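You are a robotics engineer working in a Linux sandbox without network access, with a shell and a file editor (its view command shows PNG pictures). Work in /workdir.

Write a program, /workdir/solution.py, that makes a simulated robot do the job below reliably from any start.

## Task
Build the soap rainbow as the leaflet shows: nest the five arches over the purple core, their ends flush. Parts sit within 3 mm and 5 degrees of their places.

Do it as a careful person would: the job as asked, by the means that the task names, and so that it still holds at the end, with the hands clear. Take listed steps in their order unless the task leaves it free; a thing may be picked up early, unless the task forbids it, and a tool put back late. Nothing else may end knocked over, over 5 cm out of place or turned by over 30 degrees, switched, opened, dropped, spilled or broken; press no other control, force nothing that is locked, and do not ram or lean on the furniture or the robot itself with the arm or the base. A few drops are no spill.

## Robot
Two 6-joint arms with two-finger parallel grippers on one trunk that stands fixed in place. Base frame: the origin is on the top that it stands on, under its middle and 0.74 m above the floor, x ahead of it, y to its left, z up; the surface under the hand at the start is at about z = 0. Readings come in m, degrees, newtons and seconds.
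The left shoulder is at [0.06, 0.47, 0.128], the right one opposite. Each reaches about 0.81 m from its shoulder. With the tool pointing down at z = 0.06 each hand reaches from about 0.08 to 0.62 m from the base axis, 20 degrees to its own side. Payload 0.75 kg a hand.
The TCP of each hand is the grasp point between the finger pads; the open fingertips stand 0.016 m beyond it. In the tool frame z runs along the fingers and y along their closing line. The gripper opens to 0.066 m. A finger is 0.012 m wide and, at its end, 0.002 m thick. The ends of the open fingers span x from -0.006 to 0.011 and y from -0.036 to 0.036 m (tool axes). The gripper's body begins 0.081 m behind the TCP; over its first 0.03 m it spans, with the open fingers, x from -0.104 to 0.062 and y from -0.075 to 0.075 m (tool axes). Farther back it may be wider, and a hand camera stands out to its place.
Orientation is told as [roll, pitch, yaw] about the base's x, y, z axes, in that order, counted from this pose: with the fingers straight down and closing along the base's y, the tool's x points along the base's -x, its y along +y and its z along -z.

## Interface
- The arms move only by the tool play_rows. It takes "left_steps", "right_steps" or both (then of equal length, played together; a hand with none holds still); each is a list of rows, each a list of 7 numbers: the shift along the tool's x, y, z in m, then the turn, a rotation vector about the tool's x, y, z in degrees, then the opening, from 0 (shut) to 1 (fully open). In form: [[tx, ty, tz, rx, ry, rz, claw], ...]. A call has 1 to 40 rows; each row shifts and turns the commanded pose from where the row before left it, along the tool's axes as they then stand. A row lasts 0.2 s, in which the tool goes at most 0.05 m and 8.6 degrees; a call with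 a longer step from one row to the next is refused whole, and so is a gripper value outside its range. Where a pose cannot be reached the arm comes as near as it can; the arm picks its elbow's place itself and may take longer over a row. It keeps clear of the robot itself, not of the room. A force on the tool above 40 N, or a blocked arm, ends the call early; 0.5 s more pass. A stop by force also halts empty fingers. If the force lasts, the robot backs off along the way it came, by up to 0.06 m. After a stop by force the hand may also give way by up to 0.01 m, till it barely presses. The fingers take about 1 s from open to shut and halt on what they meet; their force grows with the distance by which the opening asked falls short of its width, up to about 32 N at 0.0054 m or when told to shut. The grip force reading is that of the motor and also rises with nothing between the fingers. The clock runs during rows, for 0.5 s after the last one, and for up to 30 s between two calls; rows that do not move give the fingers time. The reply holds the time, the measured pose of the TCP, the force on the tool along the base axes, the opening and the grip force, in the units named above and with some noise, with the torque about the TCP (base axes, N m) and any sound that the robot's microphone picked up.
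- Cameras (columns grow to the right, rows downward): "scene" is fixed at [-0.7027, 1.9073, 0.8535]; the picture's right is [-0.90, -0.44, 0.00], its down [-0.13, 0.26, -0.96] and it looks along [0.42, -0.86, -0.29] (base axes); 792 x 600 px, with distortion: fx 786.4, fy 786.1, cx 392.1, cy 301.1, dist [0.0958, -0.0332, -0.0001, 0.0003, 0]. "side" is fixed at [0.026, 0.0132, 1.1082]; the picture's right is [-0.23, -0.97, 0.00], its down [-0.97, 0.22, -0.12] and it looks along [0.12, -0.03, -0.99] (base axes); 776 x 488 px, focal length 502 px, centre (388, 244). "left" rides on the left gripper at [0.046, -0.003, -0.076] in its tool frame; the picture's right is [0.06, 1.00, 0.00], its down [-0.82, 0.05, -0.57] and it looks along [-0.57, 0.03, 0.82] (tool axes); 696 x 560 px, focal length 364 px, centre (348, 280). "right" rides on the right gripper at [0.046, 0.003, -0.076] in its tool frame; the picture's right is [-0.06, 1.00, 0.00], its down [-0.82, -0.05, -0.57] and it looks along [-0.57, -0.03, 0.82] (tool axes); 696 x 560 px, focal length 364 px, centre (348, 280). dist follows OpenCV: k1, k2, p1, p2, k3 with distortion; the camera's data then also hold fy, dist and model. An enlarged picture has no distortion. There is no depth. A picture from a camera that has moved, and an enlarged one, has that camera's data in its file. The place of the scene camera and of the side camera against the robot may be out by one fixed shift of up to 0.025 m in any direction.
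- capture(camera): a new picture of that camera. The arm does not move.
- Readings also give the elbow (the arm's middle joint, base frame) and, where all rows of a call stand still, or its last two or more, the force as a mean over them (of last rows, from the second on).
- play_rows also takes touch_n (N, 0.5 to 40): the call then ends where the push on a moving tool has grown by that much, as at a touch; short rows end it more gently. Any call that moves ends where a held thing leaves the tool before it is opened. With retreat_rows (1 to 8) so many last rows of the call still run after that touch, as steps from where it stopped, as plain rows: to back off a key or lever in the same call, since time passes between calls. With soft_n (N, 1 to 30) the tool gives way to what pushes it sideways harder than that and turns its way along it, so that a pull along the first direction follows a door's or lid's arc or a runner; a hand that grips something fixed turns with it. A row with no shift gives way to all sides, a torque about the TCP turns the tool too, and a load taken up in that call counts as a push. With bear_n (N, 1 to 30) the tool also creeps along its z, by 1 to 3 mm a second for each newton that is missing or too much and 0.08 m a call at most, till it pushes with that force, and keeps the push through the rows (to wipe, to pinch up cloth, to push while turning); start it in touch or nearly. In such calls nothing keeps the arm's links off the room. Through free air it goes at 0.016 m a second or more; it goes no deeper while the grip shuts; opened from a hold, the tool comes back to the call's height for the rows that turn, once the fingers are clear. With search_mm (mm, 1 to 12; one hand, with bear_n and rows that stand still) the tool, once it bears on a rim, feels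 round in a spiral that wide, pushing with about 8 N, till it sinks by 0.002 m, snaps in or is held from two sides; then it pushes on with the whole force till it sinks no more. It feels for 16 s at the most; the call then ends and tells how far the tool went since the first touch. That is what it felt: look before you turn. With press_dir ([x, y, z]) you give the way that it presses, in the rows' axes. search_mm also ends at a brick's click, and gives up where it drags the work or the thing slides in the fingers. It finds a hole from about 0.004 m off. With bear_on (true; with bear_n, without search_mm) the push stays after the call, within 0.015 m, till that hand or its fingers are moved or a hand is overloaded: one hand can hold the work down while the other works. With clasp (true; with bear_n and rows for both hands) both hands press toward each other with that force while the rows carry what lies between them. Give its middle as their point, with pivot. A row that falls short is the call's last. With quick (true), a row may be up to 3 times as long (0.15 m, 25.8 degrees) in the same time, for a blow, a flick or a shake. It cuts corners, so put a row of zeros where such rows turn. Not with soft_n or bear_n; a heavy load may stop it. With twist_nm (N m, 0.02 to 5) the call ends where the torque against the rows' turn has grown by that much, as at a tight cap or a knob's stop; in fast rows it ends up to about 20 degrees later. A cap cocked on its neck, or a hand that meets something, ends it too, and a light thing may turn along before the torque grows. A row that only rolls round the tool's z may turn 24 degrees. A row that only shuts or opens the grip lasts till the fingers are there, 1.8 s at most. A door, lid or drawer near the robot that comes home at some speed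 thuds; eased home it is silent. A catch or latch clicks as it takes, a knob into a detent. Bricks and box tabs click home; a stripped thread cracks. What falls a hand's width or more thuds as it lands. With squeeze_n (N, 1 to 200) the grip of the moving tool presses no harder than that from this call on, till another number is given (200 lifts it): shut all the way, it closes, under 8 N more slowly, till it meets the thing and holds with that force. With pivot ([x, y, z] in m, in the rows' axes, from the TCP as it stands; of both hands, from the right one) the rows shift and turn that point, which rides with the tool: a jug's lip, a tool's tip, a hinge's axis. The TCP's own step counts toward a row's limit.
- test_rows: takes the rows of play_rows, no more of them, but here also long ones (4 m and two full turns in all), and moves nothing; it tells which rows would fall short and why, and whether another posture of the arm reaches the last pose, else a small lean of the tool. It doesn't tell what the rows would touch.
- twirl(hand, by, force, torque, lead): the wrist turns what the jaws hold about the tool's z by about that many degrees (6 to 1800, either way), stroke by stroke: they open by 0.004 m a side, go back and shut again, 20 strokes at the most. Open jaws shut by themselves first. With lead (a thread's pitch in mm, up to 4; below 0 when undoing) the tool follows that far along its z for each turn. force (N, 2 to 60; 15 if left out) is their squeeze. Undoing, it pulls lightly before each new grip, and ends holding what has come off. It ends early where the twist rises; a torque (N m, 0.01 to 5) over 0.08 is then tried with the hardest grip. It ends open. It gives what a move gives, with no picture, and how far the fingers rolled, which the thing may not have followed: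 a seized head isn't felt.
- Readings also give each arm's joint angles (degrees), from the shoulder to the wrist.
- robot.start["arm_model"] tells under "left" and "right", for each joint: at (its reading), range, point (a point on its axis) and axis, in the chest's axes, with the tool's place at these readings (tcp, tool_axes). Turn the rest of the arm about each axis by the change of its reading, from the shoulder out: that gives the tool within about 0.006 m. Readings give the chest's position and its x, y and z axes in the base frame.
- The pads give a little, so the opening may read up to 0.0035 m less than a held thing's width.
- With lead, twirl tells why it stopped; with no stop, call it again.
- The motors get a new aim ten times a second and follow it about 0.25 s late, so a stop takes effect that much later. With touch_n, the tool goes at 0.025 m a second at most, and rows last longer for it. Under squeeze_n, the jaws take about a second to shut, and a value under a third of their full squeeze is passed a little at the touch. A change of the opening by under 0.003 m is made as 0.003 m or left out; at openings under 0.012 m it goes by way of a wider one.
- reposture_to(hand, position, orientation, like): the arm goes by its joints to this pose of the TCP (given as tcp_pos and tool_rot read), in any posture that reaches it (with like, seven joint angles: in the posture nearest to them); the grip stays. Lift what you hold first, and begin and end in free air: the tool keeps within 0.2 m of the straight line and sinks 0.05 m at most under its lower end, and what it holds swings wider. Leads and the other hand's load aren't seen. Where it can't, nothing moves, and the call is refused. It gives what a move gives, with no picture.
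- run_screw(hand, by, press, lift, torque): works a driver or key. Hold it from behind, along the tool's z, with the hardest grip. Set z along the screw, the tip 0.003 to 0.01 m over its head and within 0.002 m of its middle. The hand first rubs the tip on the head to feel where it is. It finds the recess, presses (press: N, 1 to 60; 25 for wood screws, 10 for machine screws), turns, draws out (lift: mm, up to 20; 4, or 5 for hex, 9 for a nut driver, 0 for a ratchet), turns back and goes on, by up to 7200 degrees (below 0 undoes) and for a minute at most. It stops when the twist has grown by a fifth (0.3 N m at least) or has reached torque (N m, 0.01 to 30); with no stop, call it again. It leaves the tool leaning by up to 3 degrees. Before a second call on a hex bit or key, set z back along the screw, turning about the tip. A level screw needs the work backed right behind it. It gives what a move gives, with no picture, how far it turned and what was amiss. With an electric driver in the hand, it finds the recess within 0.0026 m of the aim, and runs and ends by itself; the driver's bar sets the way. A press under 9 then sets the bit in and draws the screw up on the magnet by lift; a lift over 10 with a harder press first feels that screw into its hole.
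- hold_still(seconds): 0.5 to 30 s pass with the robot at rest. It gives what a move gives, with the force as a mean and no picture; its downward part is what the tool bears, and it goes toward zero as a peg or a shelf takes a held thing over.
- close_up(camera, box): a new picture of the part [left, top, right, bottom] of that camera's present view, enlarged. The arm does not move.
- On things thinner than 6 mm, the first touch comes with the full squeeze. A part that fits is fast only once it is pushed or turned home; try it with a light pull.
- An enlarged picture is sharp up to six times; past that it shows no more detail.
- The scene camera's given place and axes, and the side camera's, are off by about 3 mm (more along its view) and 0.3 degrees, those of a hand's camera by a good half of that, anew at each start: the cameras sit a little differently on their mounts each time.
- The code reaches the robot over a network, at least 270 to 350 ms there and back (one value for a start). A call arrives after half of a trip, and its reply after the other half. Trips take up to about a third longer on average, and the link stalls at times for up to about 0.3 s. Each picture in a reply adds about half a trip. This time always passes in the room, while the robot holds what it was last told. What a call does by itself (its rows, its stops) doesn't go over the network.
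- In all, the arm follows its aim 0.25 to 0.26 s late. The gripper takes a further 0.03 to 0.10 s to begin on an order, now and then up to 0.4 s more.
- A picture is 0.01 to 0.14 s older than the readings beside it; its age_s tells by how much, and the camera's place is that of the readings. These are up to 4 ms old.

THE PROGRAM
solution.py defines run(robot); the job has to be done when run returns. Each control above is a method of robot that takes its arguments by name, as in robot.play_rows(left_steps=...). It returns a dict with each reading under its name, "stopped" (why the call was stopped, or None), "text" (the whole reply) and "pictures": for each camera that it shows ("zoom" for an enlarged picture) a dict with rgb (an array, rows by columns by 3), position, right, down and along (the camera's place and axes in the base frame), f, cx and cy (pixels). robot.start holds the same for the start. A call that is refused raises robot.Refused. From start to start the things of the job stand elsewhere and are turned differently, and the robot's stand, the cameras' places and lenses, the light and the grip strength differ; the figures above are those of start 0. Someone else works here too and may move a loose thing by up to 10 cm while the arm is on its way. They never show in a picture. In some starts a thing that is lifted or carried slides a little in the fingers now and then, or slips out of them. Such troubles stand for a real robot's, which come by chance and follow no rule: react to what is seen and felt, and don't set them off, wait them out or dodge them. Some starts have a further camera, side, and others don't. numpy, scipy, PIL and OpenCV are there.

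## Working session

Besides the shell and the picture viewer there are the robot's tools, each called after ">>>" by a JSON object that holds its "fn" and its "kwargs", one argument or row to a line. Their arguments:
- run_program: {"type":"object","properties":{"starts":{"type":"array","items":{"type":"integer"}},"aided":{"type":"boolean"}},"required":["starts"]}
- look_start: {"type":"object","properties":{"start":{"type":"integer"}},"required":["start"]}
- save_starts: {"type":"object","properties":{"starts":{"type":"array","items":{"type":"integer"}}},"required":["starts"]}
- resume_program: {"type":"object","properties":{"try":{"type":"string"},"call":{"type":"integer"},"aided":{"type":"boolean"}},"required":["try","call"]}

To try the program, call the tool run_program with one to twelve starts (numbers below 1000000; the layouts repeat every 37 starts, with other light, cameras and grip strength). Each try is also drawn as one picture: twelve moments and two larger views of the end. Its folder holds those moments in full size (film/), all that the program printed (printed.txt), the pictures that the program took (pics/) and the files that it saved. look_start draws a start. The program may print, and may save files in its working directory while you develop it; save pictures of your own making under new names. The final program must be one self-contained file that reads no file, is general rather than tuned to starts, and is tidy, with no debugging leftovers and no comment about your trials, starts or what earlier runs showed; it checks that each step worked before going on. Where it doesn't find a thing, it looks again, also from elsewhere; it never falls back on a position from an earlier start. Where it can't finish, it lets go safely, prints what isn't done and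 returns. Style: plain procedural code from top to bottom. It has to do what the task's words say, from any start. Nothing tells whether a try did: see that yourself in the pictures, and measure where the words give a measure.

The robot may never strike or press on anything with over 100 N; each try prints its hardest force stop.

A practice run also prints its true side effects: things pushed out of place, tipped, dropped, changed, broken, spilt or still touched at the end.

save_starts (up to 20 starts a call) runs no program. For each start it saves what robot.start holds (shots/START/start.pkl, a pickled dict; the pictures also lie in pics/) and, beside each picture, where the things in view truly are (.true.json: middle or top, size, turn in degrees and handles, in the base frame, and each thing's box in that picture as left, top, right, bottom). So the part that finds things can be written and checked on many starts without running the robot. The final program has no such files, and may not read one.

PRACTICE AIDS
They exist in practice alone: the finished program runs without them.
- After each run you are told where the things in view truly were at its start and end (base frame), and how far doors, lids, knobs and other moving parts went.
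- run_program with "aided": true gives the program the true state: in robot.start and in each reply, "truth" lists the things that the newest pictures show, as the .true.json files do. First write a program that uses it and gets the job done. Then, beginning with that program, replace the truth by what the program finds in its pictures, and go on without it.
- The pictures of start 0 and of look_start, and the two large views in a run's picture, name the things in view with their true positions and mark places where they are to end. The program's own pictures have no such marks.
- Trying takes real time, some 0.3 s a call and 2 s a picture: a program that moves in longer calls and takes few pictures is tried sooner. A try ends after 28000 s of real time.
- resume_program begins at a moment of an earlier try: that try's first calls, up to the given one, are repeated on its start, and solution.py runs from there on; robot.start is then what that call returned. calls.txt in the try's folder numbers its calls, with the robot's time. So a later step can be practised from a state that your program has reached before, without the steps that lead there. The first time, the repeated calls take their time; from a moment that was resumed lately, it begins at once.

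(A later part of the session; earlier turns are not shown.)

```bash
cd /workdir; python3 - <<'E'
import pickle,numpy as np,json,glob
for i in range(37):
    s=pickle.load(open(f'shots/{i}/start.pkl','rb'))
    t=json.load(open(f'shots/{i}/pics/000_scene.true.json'))['things']
    d={x['name']:x for x in t}
    print(i,list(s['pictures']), 'scene',s['pictures']['scene']['position'],s['pictures']['scene']['f'],'side',s['pictures'].get('side',{}).get('position'),s['pictures'].get('side',{}).get('f'),'L',s['left_tcp_pos'],'R',s['right_tcp_pos'], s['chest position'])
    for n in d:
        if 'arch' in n or 'mould' in n or 'leaflet' in n or 'body' in n or 'letter' not in n:
            print('    ',n,d[n]['centre'],d[n]['size'],d[n]['yaw'],d[n]['tilt'])
E
```

```text
0 ['scene', 'right', 'left', 'side'] scene [-0.7027  1.9073  0.8535] 786.4 side [0.026  0.0132 1.1082] 502.1 L [0.3956, 0.4684, 0.2453] R [0.2841, -0.3953, 0.252] [-0.0, -0.0001, 0.1279]
     blue soap arch [0.262, -0.398, 0.013] [0.036, 0.045, 0.026] -132.0 0
     green soap arch [0.233, -0.004, 0.017] [0.05, 0.045, 0.033] 147.0 0
     yellow soap arch [0.106, -0.208, 0.02] [0.064, 0.045, 0.04] 40.0 0
     orange soap arch [0.202, -0.299, 0.024] [0.078, 0.045, 0.047] 97.0 0
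     red soap arch [0.351, 0.053, 0.027] [0.092, 0.045, 0.054] -174.0 0
     stamp leaflet [0.529, 0.31, 0.133] [0.42, 0.193, 0.265] -90.0 0
     soap stamp body [0.217, 0.31, 0.02] [0.21, 0.044, 0.04] -90.0 0
     rainbow mould [0.24, -0.15, 0.02] [0.14, 0.092, 0.039] -90.0 0
1 ['scene', 'right', 'left', 'side'] scene [0.0363 0.9472 0.363 ] 680.1 side [-0.0294  0.2445  1.1102] 670.4 L [0.3947, 0.4699, 0.2018] R [0.3401, -0.467, 0.3169] [0.0001, 0.0, 0.128]
     blue soap arch [0.162, -0.231, 0.013] [0.036, 0.045, 0.026] -173.0 0
     green soap arch [0.328, -0.105, 0.017] [0.05, 0.045, 0.033] -99.0 0
     yellow soap arch [0.316, -0.242, 0.02] [0.064, 0.045, 0.04] 106.0 0
     orange soap arch [0.031, -0.148, 0.024] [0.078, 0.045, 0.047] -12.0 0
     red soap arch [0.336, 0.088, 0.027] [0.092, 0.045, 0.054] -119.0 0
     stamp leaflet [0.529, 0.36, 0.133] [0.42, 0.193, 0.265] -90.0 0
     soap stamp body [0.217, 0.36, 0.02] [0.21, 0.044, 0.04] -90.0 0
     clamp frame [0.29, 0.188, 0.004] [0.204, 0.04, 0.008] 0.0 0
2 ['scene', 'right', 'left', 'side'] scene [-0.4179  0.6484  0.5623] 546.9 side [0.0678 0.0632 1.1259] 555.7 L [0.396, 0.4687, 0.2658] R [0.3246, -0.4471, 0.2729] [0.0001, 0.0, 0.128]
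     blue soap arch [0.374, -0.357, 0.013] [0.036, 0.045, 0.026] -141.0 0
     green soap arch [0.113, -0.316, 0.017] [0.05, 0.045, 0.033] -78.0 0
     yellow soap arch [0.091, -0.11, 0.02] [0.064, 0.045, 0.04] -113.0 0
     orange soap arch [0.251, -0.405, 0.024] [0.078, 0.045, 0.047] -160.0 0
     red soap arch [0.27, -0.006, 0.027] [0.092, 0.045, 0.054] 145.0 0
     stamp leaflet [0.529, 0.26, 0.133] [0.42, 0.193, 0.265] -90.0 0
     rainbow mould [0.24, -0.2, 0.02] [0.14, 0.092, 0.039] -90.0 0
     soap stamp body [0.217, 0.26, 0.02] [0.21, 0.044, 0.04] -90.0 0
     rainbow leaflet [0.566, -0.194, 0.133] [0.42, 0.193, 0.265] -79.0 0
3 ['scene', 'right', 'left', 'side'] scene [-0.5819  1.4857  0.6604] 786.4 side [-0.13    0.2215  1.0451] 599.4 L [0.3962, 0.4709, 0.2583] R [0.3203, -0.3428, 0.2645] [-0.0001, -0.0, 0.1278]
     blue soap arch [0.326, -0.293, 0.013] [0.036, 0.045, 0.026] 106.0 0
     green soap arch [0.101, -0.001, 0.017] [0.05, 0.045, 0.033] -145.0 0
     yellow soap arch [0.343, -0.157, 0.02] [0.064, 0.045, 0.04] -89.0 0
     orange soap arch [0.161, -0.259, 0.024] [0.078, 0.045, 0.047] 157.0 0
     red soap arch [0.358, -0.037, 0.027] [0.092, 0.045, 0.054] 43.0 0
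     stamp leaflet [0.529, 0.36, 0.133] [0.42, 0.193, 0.265] -90.0 0
     soap stamp body [0.217, 0.36, 0.02] [0.21, 0.044, 0.04] -90.0 0
     rainbow leaflet [0.523, -0.151, 0.133] [0.42, 0.193, 0.265] -90.0 0
4 ['scene', 'right', 'left', 'side'] scene [-0.4307  0.3584  0.4341] 786.4 side [ 0.0076 -0.4429  0.9338] 670.4 L [0.2873, -0.0088, 0.2133] R [0.3256, -0.4156, 0.3191] [-0.0001, -0.0001, 0.128]
     blue soap arch [0.357, -0.22, 0.013] [0.036, 0.045, 0.026] -175.0 0
     green soap arch [0.184, 0.059, 0.017] [0.05, 0.045, 0.033] -118.0 0
     yellow soap arch [0.088, -0.133, 0.02] [0.064, 0.045, 0.04] -94.0 0
     orange soap arch [0.283, -0.328, 0.024] [0.078, 0.045, 0.047] -79.0 0
     red soap arch [0.291, 0.088, 0.027] [0.092, 0.045, 0.054] 176.0 0
     rainbow mould [0.24, -0.1, 0.02] [0.14, 0.092, 0.039] -90.0 0
     clamp frame [0.29, 0.188, 0.004] [0.204, 0.04, 0.008] 0.0 0
     rainbow leaflet [0.561, -0.097, 0.133] [0.42, 0.193, 0.265] -87.0 0
     soap stamp body [0.217, 0.36, 0.02] [0.21, 0.044, 0.04] -90.0 0
5 ['scene', 'right', 'left', 'side'] scene [-0.285   0.4465  0.3725] 786.4 side [ 0.2895 -0.0498  0.9599] 613.4 L [0.3498, 0.04, 0.2144] R [0.3225, -0.2664, 0.2938] [0.0001, 0.0, 0.128]
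     blue soap arch [0.367, -0.247, 0.013] [0.036, 0.045, 0.026] -2.0 0
     green soap arch [0.378, -0.067, 0.017] [0.05, 0.045, 0.033] -110.0 0
     yellow soap arch [0.328, 0.052, 0.02] [0.064, 0.045, 0.04] 10.0 0
     orange soap arch [0.236, -0.258, 0.024] [0.078, 0.045, 0.047] 172.0 0
     red soap arch [0.231, 0.051, 0.027] [0.092, 0.045, 0.054] -98.0 0
     clamp frame [0.29, 0.188, 0.004] [0.204, 0.04, 0.008] 0.0 0
     rainbow mould [0.24, -0.1, 0.02] [0.14, 0.092, 0.039] -90.0 0
     rainbow leaflet [0.569, -0.161, 0.133] [0.42, 0.193, 0.265] -89.0 0
     stamp leaflet [0.529, 0.36, 0.133] [0.42, 0.193, 0.265] -90.0 0
     soap stamp body [0.217, 0.36, 0.02] [0.21, 0.044, 0.04] -90.0 0
6 ['scene', 'right', 'left', 'side'] scene [-0.181   0.5485  0.3271] 786.4 side [ 0.0268 -0.1799  0.9638] 588.4 L [0.2799, 0.0695, 0.2693] R [0.3015, -0.185, 0.2923] [0.0, -0.0, 0.1279]
     blue soap arch [0.194, -0.216, 0.013] [0.036, 0.045, 0.026] -134.0 0
     green soap arch [0.191, 0.051, 0.017] [0.05, 0.045, 0.033] -79.0 0
     yellow soap arch [0.286, 0.038, 0.02] [0.064, 0.045, 0.04] -180.0 0
     orange soap arch [0.335, -0.195, 0.024] [0.078, 0.045, 0.047] -89.0 0
     red soap arch [0.384, 0.032, 0.027] [0.092, 0.045, 0.054] 57.0 0
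     clamp frame [0.29, 0.188, 0.004] [0.204, 0.04, 0.008] 0.0 0
     rainbow mould [0.24, -0.1, 0.02] [0.14, 0.092, 0.039] -90.0 0
     rainbow leaflet [0.554, -0.204, 0.133] [0.42, 0.193, 0.265] -87.0 0
     soap stamp body [0.217, 0.36, 0.02] [0.21, 0.044, 0.04] -90.0 0
     stamp leaflet [0.529, 0.36, 0.133] [0.42, 0.193, 0.265] -90.0 0
7 ['scene', 'right', 'left', 'side'] scene [-0.3614  0.9409  0.4205] 786.4 side [ 0.034  -0.0253  1.0143] 465.4 L [0.2865, 0.0201, 0.2142] R [0.3518, -0.3172, 0.2549] [0.0001, -0.0001, 0.1281]
     blue soap arch [0.097, -0.003, 0.013] [0.036, 0.045, 0.026] 117.0 0
     green soap arch [0.105, 0.12, 0.017] [0.05, 0.045, 0.033] -146.0 0
     yellow soap arch [0.359, -0.101, 0.02] [0.064, 0.045, 0.04] 77.0 0
     orange soap arch [0.357, -0.316, 0.024] [0.078, 0.045, 0.047] -117.0 0
     red soap arch [0.12, -0.113, 0.027] [0.092, 0.045, 0.054] 47.0 0
     rainbow mould [0.24, -0.1, 0.02] [0.14, 0.092, 0.039] -90.0 0
     clamp frame [0.29, 0.188, 0.004] [0.204, 0.04, 0.008] 0.0 0
     rainbow leaflet [0.569, -0.161, 0.133] [0.42, 0.193, 0.265] -101.0 0
     soap stamp body [0.217, 0.36, 0.02] [0.21, 0.044, 0.04] -90.0 0
     stamp leaflet [0.529, 0.36, 0.133] [0.42, 0.193, 0.265] -90.0 0
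8 ['scene', 'right', 'left', 'side'] scene [-0.5569  1.0007  0.5793] 786.4 side [-0.1594 -0.0419  1.0467] 620.2 L [0.3954, 0.4712, 0.25] R [0.2742, -0.3695, 0.2569] [-0.0001, -0.0002, 0.128]
     blue soap arch [0.135, -0.198, 0.013] [0.036, 0.045, 0.026] -32.0 0
     green soap arch [0.245, 0.129, 0.017] [0.05, 0.045, 0.033] 1.0 0
     yellow soap arch [0.336, -0.375, 0.02] [0.064, 0.045, 0.04] -165.0 0
     orange soap arch [0.182, -0.288, 0.024] [0.078, 0.045, 0.047] 166.0 0
     red soap arch [0.106, -0.018, 0.027] [0.092, 0.045, 0.054] -4.0 0
     stamp leaflet [0.529, 0.36, 0.133] [0.42, 0.193, 0.265] -90.0 0
     soap stamp body [0.217, 0.36, 0.02] [0.21, 0.044, 0.04] -90.0 0
     rainbow mould [0.24, -0.1, 0.02] [0.14, 0.092, 0.039] -90.0 0
9 ['scene', 'right', 'left', 'side'] scene [-0.2323  0.592   0.4937] 786.4 side [-0.029   0.1567  0.9571] 670.4 L [0.3511, 0.0295, 0.2138] R [0.2754, -0.2231, 0.3172] [0.0001, 0.0001, 0.128]
     blue soap arch [0.075, -0.118, 0.013] [0.036, 0.045, 0.026] -18.0 0
     green soap arch [0.379, -0.004, 0.017] [0.05, 0.045, 0.033] -171.0 0
     yellow soap arch [0.124, -0.029, 0.02] [0.064, 0.045, 0.04] 163.0 0
     orange soap arch [0.348, -0.177, 0.024] [0.078, 0.045, 0.047] -73.0 0
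     red soap arch [0.163, 0.1, 0.027] [0.092, 0.045, 0.054] 22.0 0
     rainbow mould [0.24, -0.1, 0.02] [0.14, 0.092, 0.039] -90.0 0
     clamp frame [0.29, 0.188, 0.004] [0.204, 0.04, 0.008] 0.0 0
     rainbow leaflet [0.526, -0.148, 0.133] [0.42, 0.193, 0.265] -92.0 0
     stamp leaflet [0.529, 0.36, 0.133] [0.42, 0.193, 0.265] -90.0 0
     soap stamp body [0.217, 0.36, 0.02] [0.21, 0.044, 0.04] -90.0 0
10 ['scene', 'right', 'left', 'side'] scene [-0.3487  0.4223  0.3391] 731.5 side [ 0.2528 -0.1402  0.9595] 540.5 L [0.2877, 0.0004, 0.214] R [0.3196, -0.27, 0.2986] [0.0001, -0.0001, 0.1282]
     blue soap arch [0.269, -0.235, 0.013] [0.036, 0.045, 0.026] 4.0 0
     green soap arch [0.2, 0.073, 0.017] [0.05, 0.045, 0.033] 61.0 0
     yellow soap arch [0.173, -0.321, 0.02] [0.064, 0.045, 0.04] -116.0 0
     orange soap arch [0.393, -0.097, 0.024] [0.078, 0.045, 0.047] 3.0 0
     red soap arch [0.308, 0.089, 0.027] [0.092, 0.045, 0.054] 75.0 0
     rainbow mould [0.24, -0.1, 0.02] [0.14, 0.092, 0.039] -90.0 0
     clamp frame [0.29, 0.188, 0.004] [0.204, 0.04, 0.008] 0.0 0
     rainbow leaflet [0.561, -0.105, 0.133] [0.42, 0.193, 0.265] -90.0 0
     soap stamp body [0.217, 0.36, 0.02] [0.21, 0.044, 0.04] -90.0 0
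11 ['scene', 'right', 'left', 'side'] scene [-0.1875  0.4368  0.4175] 786.4 side [ 0.2217 -0.1909  0.922 ] 657.1 L [0.2877, -0.0008, 0.2139] R [0.3152, -0.3489, 0.2484] [0.0002, -0.0, 0.128]
     blue soap arch [0.353, -0.085, 0.013] [0.036, 0.045, 0.026] -178.0 0
     green soap arch [0.365, 0.036, 0.017] [0.05, 0.045, 0.033] -10.0 0
     yellow soap arch [0.296, -0.235, 0.02] [0.064, 0.045, 0.04] 72.0 0
     orange soap arch [0.327, -0.349, 0.024] [0.078, 0.045, 0.047] 96.0 0
     red soap arch [0.257, 0.072, 0.027] [0.092, 0.045, 0.054] 144.0 0
     rainbow mould [0.24, -0.1, 0.02] [0.14, 0.092, 0.039] -90.0 0
     clamp frame [0.29, 0.188, 0.004] [0.204, 0.04, 0.008] 0.0 0
     rainbow leaflet [0.524, -0.162, 0.133] [0.42, 0.193, 0.265] -94.0 0
     stamp leaflet [0.529, 0.36, 0.133] [0.42, 0.193, 0.265] -90.0 0
12 ['scene', 'right', 'left', 'side'] scene [-0.4253  1.5091  0.7357] 786.4 side [-0.0098  0.1874  1.0935] 585.1 L [0.3956, 0.4691, 0.2493] R [0.2748, -0.421, 0.2558] [-0.0, 0.0002, 0.1279]
     blue soap arch [0.098, -0.04, 0.013] [0.036, 0.045, 0.026] 85.0 0
     green soap arch [0.389, 0.021, 0.017] [0.05, 0.045, 0.033] -72.0 0
     yellow soap arch [0.147, -0.299, 0.02] [0.064, 0.045, 0.04] -121.0 0
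     orange soap arch [0.368, -0.11, 0.024] [0.078, 0.045, 0.047] 109.0 0
     red soap arch [0.104, -0.143, 0.027] [0.092, 0.045, 0.054] 61.0 0
     stamp leaflet [0.529, 0.31, 0.133] [0.42, 0.193, 0.265] -90.0 0
     soap stamp body [0.217, 0.31, 0.02] [0.21, 0.044, 0.04] -90.0 0
     rainbow mould [0.24, -0.15, 0.02] [0.14, 0.092, 0.039] -90.0 0
13 ['scene', 'right', 'left', 'side'] scene [-0.2753  0.5012  0.3819] 777.8 side [ 0.0657 -0.1874  0.9777] 464.4 L [0.2878, -0.0054, 0.2139] R [0.3669, -0.3825, 0.2957] [-0.0, 0.0, 0.128]
     blue soap arch [0.124, -0.081, 0.013] [0.036, 0.045, 0.026] -73.0 0
     green soap arch [0.109, -0.173, 0.017] [0.05, 0.045, 0.033] -82.0 0
     yellow soap arch [0.174, -0.249, 0.02] [0.064, 0.045, 0.04] -161.0 0
     orange soap arch [0.295, 0.071, 0.024] [0.078, 0.045, 0.047] -130.0 0
     red soap arch [0.398, -0.192, 0.027] [0.092, 0.045, 0.054] -63.0 0
     rainbow mould [0.24, -0.1, 0.02] [0.14, 0.092, 0.039] -90.0 0
     clamp frame [0.29, 0.188, 0.004] [0.204, 0.04, 0.008] 0.0 0
     rainbow leaflet [0.566, -0.14, 0.133] [0.42, 0.193, 0.265] -94.0 0
     soap stamp body [0.217, 0.36, 0.02] [0.21, 0.044, 0.04] -90.0 0
14 ['scene', 'right', 'left', 'side'] scene [-0.2781  0.8089  0.424 ] 619.5 side [-0.1491 -0.0255  1.4273] 670.4 L [0.3963, 0.4698, 0.2871] R [0.3053, -0.3934, 0.2949] [-0.0, 0.0, 0.1279]
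     blue soap arch [0.283, -0.254, 0.013] [0.036, 0.045, 0.026] -167.0 0
     green soap arch [0.27, 0.09, 0.017] [0.05, 0.045, 0.033] 78.0 0
     yellow soap arch [0.137, -0.185, 0.02] [0.064, 0.045, 0.04] 123.0 0
     orange soap arch [0.247, -0.374, 0.024] [0.078, 0.045, 0.047] 89.0 0
     red soap arch [0.357, -0.091, 0.027] [0.092, 0.045, 0.054] 48.0 0
     stamp leaflet [0.529, 0.36, 0.133] [0.42, 0.193, 0.265] -90.0 0
     soap stamp body [0.217, 0.36, 0.02] [0.21, 0.044, 0.04] -90.0 0
     rainbow leaflet [0.549, -0.17, 0.133] [0.42, 0.193, 0.265] -87.0 0
15 ['scene', 'right', 'left', 'side'] scene [0.1508 0.9081 0.4121] 786.4 side [-0.332   0.8093  1.0132] 670.4 L [0.3966, 0.4714, 0.2854] R [0.3973, -0.4323, 0.2921] [0.0001, -0.0002, 0.1281]
     blue soap arch [0.363, -0.305, 0.013] [0.036, 0.045, 0.026] 91.0 0
     green soap arch [0.227, 0.076, 0.017] [0.05, 0.045, 0.033] 148.0 0
     yellow soap arch [0.387, -0.081, 0.02] [0.064, 0.045, 0.04] 21.0 0
     orange soap arch [0.22, -0.341, 0.024] [0.078, 0.045, 0.047] -178.0 0
     red soap arch [0.366, 0.035, 0.027] [0.092, 0.045, 0.054] 71.0 0
     stamp leaflet [0.529, 0.36, 0.133] [0.42, 0.193, 0.265] -90.0 0
     soap stamp body [0.217, 0.36, 0.02] [0.21, 0.044, 0.04] -90.0 0
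     clamp frame [0.29, 0.188, 0.004] [0.204, 0.04, 0.008] 0.0 0
16 ['scene', 'right', 'left', 'side'] scene [-0.3124  0.8076  0.3403] 612.1 side [-0.0122 -0.0479  1.106 ] 541.6 L [0.3948, 0.4708, 0.2024] R [0.2852, -0.4215, 0.3279] [-0.0, 0.0, 0.1279]
     blue soap arch [0.113, -0.101, 0.013] [0.036, 0.045, 0.026] -23.0 0
     green soap arch [0.132, 0.062, 0.017] [0.05, 0.045, 0.033] -141.0 0
     yellow soap arch [0.333, -0.266, 0.02] [0.064, 0.045, 0.04] 38.0 0
     orange soap arch [0.275, -0.405, 0.024] [0.078, 0.045, 0.047] 21.0 0
     red soap arch [0.316, 0.053, 0.027] [0.092, 0.045, 0.054] -174.0 0
     stamp leaflet [0.529, 0.36, 0.133] [0.42, 0.193, 0.265] -90.0 0
     soap stamp body [0.217, 0.36, 0.02] [0.21, 0.044, 0.04] -90.0 0
     clamp frame [0.29, 0.188, 0.004] [0.204, 0.04, 0.008] 0.0 0
17 ['scene', 'right', 'left', 'side'] scene [0.5457 0.5595 0.4685] 786.4 side [-0.0662 -0.1591  0.9501] 507.1 L [0.2872, 0.003, 0.2141] R [0.4383, -0.342, 0.2167] [0.0001, 0.0, 0.1279]
     blue soap arch [0.344, -0.057, 0.013] [0.036, 0.045, 0.026] 114.0 0
     green soap arch [0.106, -0.004, 0.017] [0.05, 0.045, 0.033] 24.0 0
     yellow soap arch [0.303, -0.235, 0.02] [0.064, 0.045, 0.04] -98.0 0
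     orange soap arch [0.13, -0.211, 0.024] [0.078, 0.045, 0.047] -111.0 0
     red soap arch [0.308, 0.098, 0.027] [0.092, 0.045, 0.054] 51.0 0
     rainbow mould [0.24, -0.1, 0.02] [0.14, 0.092, 0.039] -90.0 0
     clamp frame [0.29, 0.188, 0.004] [0.204, 0.04, 0.008] 0.0 0
     rainbow leaflet [0.574, -0.121, 0.133] [0.42, 0.193, 0.265] -99.0 0
     soap stamp body [0.217, 0.36, 0.02] [0.21, 0.044, 0.04] -90.0 0
     stamp leaflet [0.529, 0.36, 0.133] [0.42, 0.193, 0.265] -90.0 0
18 ['scene', 'right', 'left', 'side'] scene [-0.3261  0.7842  0.3279] 642.7 side [-0.0825 -0.1571  1.087 ] 565.2 L [0.3944, 0.4701, 0.2017] R [0.3824, -0.4417, 0.3075] [-0.0, 0.0001, 0.128]
     blue soap arch [0.313, -0.165, 0.013] [0.036, 0.045, 0.026] -23.0 0
     green soap arch [0.29, 0.007, 0.017] [0.05, 0.045, 0.033] -16.0 0
< truncated lines 181-186 >
...26, 0.02] [0.21, 0.044, 0.04] -90.0 0
19 ['scene', 'right', 'left', 'side'] scene [-0.2718  0.4906  0.4707] 786.4 side [ 0.077  -0.0386  0.9788] 478.0 L [0.3406, 0.0899, 0.2152] R [0.2896, -0.2032, 0.2921] [0.0, 0.0001, 0.128]
     blue soap arch [0.379, 0.062, 0.013] [0.036, 0.045, 0.026] -175.0 0
     green soap arch [0.134, -0.039, 0.017] [0.05, 0.045, 0.033] -119.0 0
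     yellow soap arch [0.369, -0.12, 0.02] [0.064, 0.045, 0.04] -57.0 0
     orange soap arch [0.337, -0.302, 0.024] [0.078, 0.045, 0.047] -55.0 0
     red soap arch [0.312, 0.09, 0.027] [0.092, 0.045, 0.054] -95.0 0
     clamp frame [0.29, 0.188, 0.004] [0.204, 0.04, 0.008] 0.0 0
     rainbow mould [0.24, -0.1, 0.02] [0.14, 0.092, 0.039] -90.0 0
     rainbow leaflet [0.571, -0.17, 0.133] [0.42, 0.193, 0.265] -94.0 0
     stamp leaflet [0.529, 0.36, 0.133] [0.42, 0.193, 0.265] -90.0 0
     soap stamp body [0.217, 0.36, 0.02] [0.21, 0.044, 0.04] -90.0 0
20 ['scene', 'right', 'left', 'side'] scene [-0.3086  0.4753  0.4888] 786.4 side [-0.075  -0.2385  0.9513] 587.2 L [0.3469, 0.0636, 0.2144] R [0.2904, -0.2027, 0.3] [0.0003, 0.0001, 0.128]
     blue soap arch [0.071, -0.086, 0.013] [0.036, 0.045, 0.026] -89.0 0
     green soap arch [0.119, -0.011, 0.017] [0.05, 0.045, 0.033] 106.0 0
     yellow soap arch [0.362, 0.019, 0.02] [0.064, 0.045, 0.04] 37.0 0
     orange soap arch [0.329, -0.32, 0.024] [0.078, 0.045, 0.047] 162.0 0
     red soap arch [0.237, 0.079, 0.027] [0.092, 0.045, 0.054] -17.0 0
     clamp frame [0.29, 0.188, 0.004] [0.204, 0.04, 0.008] 0.0 0
     rainbow mould [0.24, -0.1, 0.02] [0.14, 0.092, 0.039] -90.0 0
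     rainbow leaflet [0.54, -0.126, 0.133] [0.42, 0.193, 0.265] -92.0 0
     stamp leaflet [0.529, 0.36, 0.133] [0.42, 0.193, 0.265] -90.0 0
     soap stamp body [0.217, 0.36, 0.02] [0.21, 0.044, 0.04] -90.0 0
21 ['scene', 'right', 'left', 'side'] scene [0.3137 0.9552 0.6362] 786.4 side [-0.0109  0.114   0.9357] 497.6 L [0.2873, 0.0084, 0.214] R [0.2799, -0.2169, 0.3108] [0.0001, 0.0003, 0.128]
     blue soap arch [0.176, -0.268, 0.013] [0.036, 0.045, 0.026] -46.0 0
     green soap arch [0.211, 0.035, 0.017] [0.05, 0.045, 0.033] 148.0 0
     yellow soap arch [0.108, 0.027, 0.02] [0.064, 0.045, 0.04] -90.0 0
     orange soap arch [0.304, -0.267, 0.024] [0.078, 0.045, 0.047] -98.0 0
     red soap arch [0.337, 0.083, 0.027] [0.092, 0.045, 0.054] 160.0 0
     rainbow mould [0.24, -0.1, 0.02] [0.14, 0.092, 0.039] -90.0 0
     clamp frame [0.29, 0.188, 0.004] [0.204, 0.04, 0.008] 0.0 0
     rainbow leaflet [0.572, -0.128, 0.133] [0.42, 0.193, 0.265] -100.0 0
     soap stamp body [0.217, 0.36, 0.02] [0.21, 0.044, 0.04] -90.0 0
     stamp leaflet [0.529, 0.36, 0.133] [0.42, 0.193, 0.265] -90.0 0
22 ['scene', 'right', 'left', 'side'] scene [-0.3875  0.7689  0.3534] 620.4 side [ 0.0453 -0.0284  1.1485] 491.6 L [0.3959, 0.47, 0.2607] R [0.3204, -0.4946, 0.2677] [0.0002, -0.0001, 0.1279]
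     blue soap arch [0.128, -0.177, 0.013] [0.036, 0.045, 0.026] -68.0 0
     green soap arch [0.151, 0.027, 0.017] [0.05, 0.045, 0.033] 38.0 0
     yellow soap arch [0.282, 0.037, 0.02] [0.064, 0.045, 0.04] 29.0 0
     orange soap arch [0.36, -0.329, 0.024] [0.078, 0.045, 0.047] 28.0 0
     red soap arch [0.237, -0.285, 0.027] [0.092, 0.045, 0.054] 39.0 0
     stamp leaflet [0.529, 0.36, 0.133] [0.42, 0.193, 0.265] -90.0 0
     soap stamp body [0.217, 0.36, 0.02] [0.21, 0.044, 0.04] -90.0 0
     clamp frame [0.29, 0.188, 0.004] [0.204, 0.04, 0.008] 0.0 0
23 ['scene', 'right', 'left', 'side'] scene [0.0725 0.9399 0.4424] 743.2 side [0.0342 0.1218 1.1137] 664.5 L [0.3944, 0.4696, 0.2018] R [0.2452, -0.34, 0.3487] [-0.0001, -0.0001, 0.128]
     blue soap arch [0.293, -0.358, 0.013] [0.036, 0.045, 0.026] -159.0 0
     green soap arch [0.36, -0.243, 0.017] [0.05, 0.045, 0.033] -128.0 0
     yellow soap arch [0.39, -0.344, 0.02] [0.064, 0.045, 0.04] 125.0 0
     orange soap arch [0.067, -0.175, 0.024] [0.078, 0.045, 0.047] -171.0 0
     red soap arch [0.385, -0.093, 0.027] [0.092, 0.045, 0.054] -168.0 0
     stamp leaflet [0.529, 0.26, 0.133] [0.42, 0.193, 0.265] -90.0 0
     soap stamp body [0.217, 0.26, 0.02] [0.21, 0.044, 0.04] -90.0 0
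     rainbow mould [0.24, -0.2, 0.02] [0.14, 0.092, 0.039] -90.0 0
24 ['scene', 'right', 'left', 'side'] scene [-0.3154  0.7581  0.3264] 611.1 side [-0.1936  0.0139  1.4086] 670.4 L [0.3949, 0.4688, 0.2022] R [0.3093, -0.4767, 0.3431] [0.0001, 0.0001, 0.1281]
     blue soap arch [0.224, 0.008, 0.013] [0.036, 0.045, 0.026] 99.0 0
     green soap arch [0.326, 0.0, 0.017] [0.05, 0.045, 0.033] 122.0 0
     yellow soap arch [0.364, -0.211, 0.02] [0.064, 0.045, 0.04] 47.0 0
     orange soap arch [0.205, -0.314, 0.024] [0.078, 0.045, 0.047] 44.0 0
     red soap arch [0.039, -0.204, 0.027] [0.092, 0.045, 0.054] -139.0 0
     stamp leaflet [0.529, 0.31, 0.133] [0.42, 0.193, 0.265] -90.0 0
     soap stamp body [0.217, 0.31, 0.02] [0.21, 0.044, 0.04] -90.0 0
     clamp frame [0.29, 0.138, 0.004] [0.204, 0.04, 0.008] 0.0 0
25 ['scene', 'right', 'left', 'side'] scene [-0.5597  0.9792  0.6201] 786.4 side [-0.0907  0.2662  1.0201] 618.9 L [0.3947, 0.4689, 0.2024] R [0.3153, -0.3132, 0.3396] [-0.0, 0.0, 0.128]
     blue soap arch [0.221, -0.292, 0.013] [0.036, 0.045, 0.026] -106.0 0
     green soap arch [0.353, 0.068, 0.017] [0.05, 0.045, 0.033] -62.0 0
     yellow soap arch [0.153, 0.051, 0.02] [0.064, 0.045, 0.04] -85.0 0
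     orange soap arch [0.343, -0.277, 0.024] [0.078, 0.045, 0.047] 135.0 0
     red soap arch [0.104, -0.079, 0.027] [0.092, 0.045, 0.054] -62.0 0
     stamp leaflet [0.529, 0.36, 0.133] [0.42, 0.193, 0.265] -90.0 0
     soap stamp body [0.217, 0.36, 0.02] [0.21, 0.044, 0.04] -90.0 0
     clamp frame [0.29, 0.188, 0.004] [0.204, 0.04, 0.008] 0.0 0
26 ['scene', 'right', 'left', 'side'] scene [-0.1455  0.5312  0.4193] 786.4 side [-0.021  -0.204   0.9881] 506.8 L [0.2877, -0.0038, 0.2143] R [0.3531, -0.408, 0.2739] [0.0002, 0.0001, 0.1278]
     blue soap arch [0.027, -0.32, 0.013] [0.036, 0.045, 0.026] -22.0 0
     green soap arch [0.083, -0.076, 0.017] [0.05, 0.045, 0.033] 118.0 0
     yellow soap arch [0.196, -0.335, 0.02] [0.064, 0.045, 0.04] 167.0 0
     orange soap arch [0.272, -0.357, 0.024] [0.078, 0.045, 0.047] 94.0 0
     red soap arch [0.323, -0.189, 0.027] [0.092, 0.045, 0.054] 113.0 0
     clamp frame [0.24, 0.088, 0.004] [0.204, 0.04, 0.008] 0.0 0
     rainbow leaflet [0.485, -0.229, 0.133] [0.42, 0.193, 0.265] -88.0 0
     rainbow mould [0.19, -0.2, 0.02] [0.14, 0.092, 0.039] -90.0 0
     stamp leaflet [0.479, 0.26, 0.133] [0.42, 0.193, 0.265] -90.0 0
     soap stamp body [0.167, 0.26, 0.02] [0.21, 0.044, 0.04] -90.0 0
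27 ['scene', 'right', 'left', 'side'] scene [-0.2949  0.8365  0.5559] 633.2 side [-0.0811  0.2898  1.0945] 630.6 L [0.3966, 0.4686, 0.2859] R [0.3181, -0.272, 0.2928] [0.0001, -0.0001, 0.128]
     blue soap arch [0.077, -0.155, 0.013] [0.036, 0.045, 0.026] -13.0 0
     green soap arch [0.123, 0.035, 0.017] [0.05, 0.045, 0.033] -158.0 0
     yellow soap arch [0.381, -0.172, 0.02] [0.064, 0.045, 0.04] 12.0 0
     orange soap arch [0.283, -0.246, 0.024] [0.078, 0.045, 0.047] -144.0 0
     red soap arch [0.341, 0.047, 0.027] [0.092, 0.045, 0.054] 150.0 0
     stamp leaflet [0.529, 0.36, 0.133] [0.42, 0.193, 0.265] -90.0 0
     rainbow leaflet [0.567, -0.173, 0.133] [0.42, 0.193, 0.265] -84.0 0
     rainbow mould [0.24, -0.1, 0.02] [0.14, 0.092, 0.039] -90.0 0
28 ['scene', 'right', 'left', 'side'] scene [-0.6734  0.6502  0.4729] 786.4 side [-0.1046  0.0213  0.9492] 487.0 L [0.2873, 0.0053, 0.2142] R [0.2869, -0.3053, 0.3074] [-0.0001, -0.0, 0.128]
     blue soap arch [0.142, -0.283, 0.013] [0.036, 0.045, 0.026] 99.0 0
     green soap arch [0.158, 0.096, 0.017] [0.05, 0.045, 0.033] 120.0 0
     yellow soap arch [0.354, 0.033, 0.02] [0.064, 0.045, 0.04] 102.0 0
     orange soap arch [0.293, -0.262, 0.024] [0.078, 0.045, 0.047] 56.0 0
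     red soap arch [0.109, -0.015, 0.027] [0.092, 0.045, 0.054] -77.0 0
     rainbow mould [0.24, -0.1, 0.02] [0.14, 0.092, 0.039] -90.0 0
     clamp frame [0.29, 0.188, 0.004] [0.204, 0.04, 0.008] 0.0 0
     rainbow leaflet [0.556, -0.181, 0.133] [0.42, 0.193, 0.265] -87.0 0
     soap stamp body [0.217, 0.36, 0.02] [0.21, 0.044, 0.04] -90.0 0
     stamp leaflet [0.529, 0.36, 0.133] [0.42, 0.193, 0.265] -90.0 0
29 ['scene', 'right', 'left', 'side'] scene [-0.6182  1.0201  0.3705] 786.4 side [-0.0164 -0.2229  1.057 ] 596.2 L [0.3951, 0.4708, 0.2432] R [0.3081, -0.4014, 0.2505] [0.0001, -0.0002, 0.1281]
     blue soap arch [0.338, -0.229, 0.013] [0.036, 0.045, 0.026] 120.0 0
     green soap arch [0.282, -0.32, 0.017] [0.05, 0.045, 0.033] -125.0 0
     yellow soap arch [0.133, -0.171, 0.02] [0.064, 0.045, 0.04] -100.0 0
     orange soap arch [0.133, -0.312, 0.024] [0.078, 0.045, 0.047] 94.0 0
     red soap arch [0.202, 0.085, 0.027] [0.092, 0.045, 0.054] -76.0 0
     stamp leaflet [0.529, 0.36, 0.133] [0.42, 0.193, 0.265] -90.0 0
     soap stamp body [0.217, 0.36, 0.02] [0.21, 0.044, 0.04] -90.0 0
     rainbow leaflet [0.523, -0.147, 0.133] [0.42, 0.193, 0.265] -82.0 0
30 ['scene', 'right', 'left', 'side'] scene [-0.3692  0.4007  0.479 ] 744.6 side [0.0577 0.0938 0.9616] 661.4 L [0.2874, -0.0036, 0.2141] R [0.3424, -0.3879, 0.3215] [-0.0001, -0.0, 0.1279]
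     blue soap arch [0.18, -0.295, 0.013] [0.036, 0.045, 0.026] -151.0 0
     green soap arch [0.075, -0.262, 0.017] [0.05, 0.045, 0.033] 8.0 0
     yellow soap arch [0.283, -0.358, 0.02] [0.064, 0.045, 0.04] 143.0 0
     orange soap arch [0.391, -0.275, 0.024] [0.078, 0.045, 0.047] 72.0 0
     red soap arch [0.258, 0.032, 0.027] [0.092, 0.045, 0.054] 113.0 0
     rainbow mould [0.24, -0.15, 0.02] [0.14, 0.092, 0.039] -90.0 0
     clamp frame [0.29, 0.138, 0.004] [0.204, 0.04, 0.008] 0.0 0
     rainbow leaflet [0.578, -0.16, 0.133] [0.42, 0.193, 0.265] -87.0 0
     soap stamp body [0.217, 0.31, 0.02] [0.21, 0.044, 0.04] -90.0 0
     stamp leaflet [0.529, 0.31, 0.133] [0.42, 0.193, 0.265] -90.0 0
31 ['scene', 'right', 'left', 'side'] scene [-0.7785  1.3576  0.6796] 786.4 side [-0.0104 -0.1382  1.1043] 431.4 L [0.3944, 0.4701, 0.2018] R [0.3081, -0.4234, 0.3415] [-0.0, 0.0, 0.128]
     blue soap arch [0.386, 0.013, 0.013] [0.036, 0.045, 0.026] -50.0 0
     green soap arch [0.101, -0.02, 0.017] [0.05, 0.045, 0.033] -34.0 0
     yellow soap arch [0.296, -0.303, 0.02] [0.064, 0.045, 0.04] 21.0 0
     orange soap arch [0.087, -0.246, 0.024] [0.078, 0.045, 0.047] 169.0 0
     red soap arch [0.294, -0.001, 0.027] [0.092, 0.045, 0.054] 81.0 0
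     stamp leaflet [0.529, 0.31, 0.133] [0.42, 0.193, 0.265] -90.0 0
     soap stamp body [0.217, 0.31, 0.02] [0.21, 0.044, 0.04] -90.0 0
     clamp frame [0.29, 0.138, 0.004] [0.204, 0.04, 0.008] 0.0 0
32 ['scene', 'right', 'left', 'side'] scene [0.6035 0.5165 0.3119] 750.6 side [-0.0974  0.0056  0.9493] 670.4 L [0.3509, 0.033, 0.2137] R [0.324, -0.3348, 0.2949] [0.0, 0.0, 0.1279]
     blue soap arch [0.321, 0.093, 0.013] [0.036, 0.045, 0.026] -18.0 0
     green soap arch [0.372, -0.088, 0.017] [0.05, 0.045, 0.033] -90.0 0
     yellow soap arch [0.069, -0.166, 0.02] [0.064, 0.045, 0.04] -76.0 0
     orange soap arch [0.351, -0.313, 0.024] [0.078, 0.045, 0.047] -75.0 0
     red soap arch [0.215, 0.057, 0.027] [0.092, 0.045, 0.054] -177.0 0
     rainbow mould [0.24, -0.1, 0.02] [0.14, 0.092, 0.039] -90.0 0
     clamp frame [0.29, 0.188, 0.004] [0.204, 0.04, 0.008] 0.0 0
     rainbow leaflet [0.531, -0.15, 0.133] [0.42, 0.193, 0.265] -92.0 0
     stamp leaflet [0.529, 0.36, 0.133] [0.42, 0.193, 0.265] -90.0 0
     soap stamp body [0.217, 0.36, 0.02] [0.21, 0.044, 0.04] -90.0 0
33 ['scene', 'right', 'left', 'side'] scene [-0.3537  0.5088  0.4912] 786.4 side [-0.0865 -0.2112  0.979 ] 595.7 L [0.3471, 0.0619, 0.2142] R [0.309, -0.2824, 0.3195] [-0.0, 0.0, 0.1281]
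     blue soap arch [0.286, -0.288, 0.013] [0.036, 0.045, 0.026] 15.0 0
     green soap arch [0.165, 0.117, 0.017] [0.05, 0.045, 0.033] -86.0 0
     yellow soap arch [0.108, 0.033, 0.02] [0.064, 0.045, 0.04] 65.0 0
     orange soap arch [0.083, -0.094, 0.024] [0.078, 0.045, 0.047] 140.0 0
     red soap arch [0.353, -0.034, 0.027] [0.092, 0.045, 0.054] -48.0 0
     clamp frame [0.29, 0.188, 0.004] [0.204, 0.04, 0.008] 0.0 0
     rainbow mould [0.24, -0.1, 0.02] [0.14, 0.092, 0.039] -90.0 0
     rainbow leaflet [0.536, -0.15, 0.133] [0.42, 0.193, 0.265] -83.0 0
     stamp leaflet [0.529, 0.36, 0.133] [0.42, 0.193, 0.265] -90.0 0
     soap stamp body [0.217, 0.36, 0.02] [0.21, 0.044, 0.04] -90.0 0
34 ['scene', 'right', 'left', 'side'] scene [-0.2529  0.8394  0.5793] 649.5 side [-0.1806 -0.2202  1.0923] 509.8 L [0.3965, 0.4687, 0.2894] R [0.328, -0.3916, 0.2951] [-0.0001, 0.0, 0.1279]
     blue soap arch [0.242, -0.345, 0.013] [0.036, 0.045, 0.026] 92.0 0
     green soap arch [0.085, -0.062, 0.017] [0.05, 0.045, 0.033] -80.0 0
     yellow soap arch [0.224, -0.031, 0.02] [0.064, 0.045, 0.04] -152.0 0
     orange soap arch [0.116, -0.198, 0.024] [0.078, 0.045, 0.047] 150.0 0
     red soap arch [0.334, -0.019, 0.027] [0.092, 0.045, 0.054] 33.0 0
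     rainbow leaflet [0.544, -0.28, 0.133] [0.42, 0.193, 0.265] -89.0 0
     stamp leaflet [0.529, 0.26, 0.133] [0.42, 0.193, 0.265] -90.0 0
     rainbow mould [0.24, -0.2, 0.02] [0.14, 0.092, 0.039] -90.0 0
     soap stamp body [0.217, 0.26, 0.02] [0.21, 0.044, 0.04] -90.0 0
35 ['scene', 'right', 'left', 'side'] scene [-0.3332  0.7053  0.4364] 619.2 side [-0.0078 -0.1254  1.0536] 528.7 L [0.3962, 0.4697, 0.2813] R [0.2657, -0.4101, 0.2894] [0.0, 0.0, 0.1282]
     blue soap arch [0.339, -0.284, 0.013] [0.036, 0.045, 0.026] -21.0 0
     green soap arch [0.342, -0.141, 0.017] [0.05, 0.045, 0.033] -50.0 0
     yellow soap arch [0.265, 0.064, 0.02] [0.064, 0.045, 0.04] -145.0 0
     orange soap arch [0.235, -0.264, 0.024] [0.078, 0.045, 0.047] 143.0 0
     red soap arch [0.135, -0.122, 0.027] [0.092, 0.045, 0.054] -82.0 0
     stamp leaflet [0.529, 0.36, 0.133] [0.42, 0.193, 0.265] -90.0 0
     soap stamp body [0.217, 0.36, 0.02] [0.21, 0.044, 0.04] -90.0 0
     clamp frame [0.29, 0.188, 0.004] [0.204, 0.04, 0.008] 0.0 0
36 ['scene', 'right', 'left', 'side'] scene [-0.4003  0.4014  0.4739] 786.4 side [-0.0404 -0.2836  0.9833] 606.3 L [0.3475, 0.0554, 0.2145] R [0.3857, -0.3253, 0.2472] [-0.0001, 0.0001, 0.128]
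     blue soap arch [0.147, -0.145, 0.013] [0.036, 0.045, 0.026] 42.0 0
     green soap arch [0.128, -0.003, 0.017] [0.05, 0.045, 0.033] 2.0 0
     yellow soap arch [0.34, 0.043, 0.02] [0.064, 0.045, 0.04] 6.0 0
     orange soap arch [0.262, -0.28, 0.024] [0.078, 0.045, 0.047] -117.0 0
     red soap arch [0.234, 0.095, 0.027] [0.092, 0.045, 0.054] -180.0 0
     clamp frame [0.29, 0.188, 0.004] [0.204, 0.04, 0.008] 0.0 0
     rainbow leaflet [0.556, -0.203, 0.133] [0.42, 0.193, 0.265] -75.0 0
     rainbow mould [0.24, -0.1, 0.02] [0.14, 0.092, 0.039] -90.0 0
     stamp leaflet [0.529, 0.36, 0.133] [0.42, 0.193, 0.265] -90.0 0
     soap stamp body [0.217, 0.36, 0.02] [0.21, 0.044, 0.04] -90.0 0
```

```bash
cd /workdir; mkdir -p v; python3 - <<'E'
import pickle,numpy as np,cv2
def sheet(ids,cam,name,cols=3,scale=0.8):
    ims=[]
    for i in ids:
        s=pickle.load(open(f'shots/{i}/start.pkl','rb'))
        im=s['pictures'][cam]['rgb'][:,:,::-1].copy()
        im=cv2.resize(im,(620,400 if cam=='side' else 470),interpolation=cv2.INTER_AREA)
        cv2.putText(im,str(i),(5,25),0,0.9,(0,255,255),2)
        ims.append(im)
    rows=[np.hstack(ims[i:i+cols]) for i in range(0,len(ims),cols)]
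    cv2.imwrite(name,np.vstack(rows))
sheet([1,2,3,4,5,6,7,8,9],'side','v/side1.png')
sheet([1,2,4,5,17,21],'scene','v/scene1.png')
sheet([3,4,5,6,9,10],'right','v/right1.png')
E
```

```text
(no output)
```

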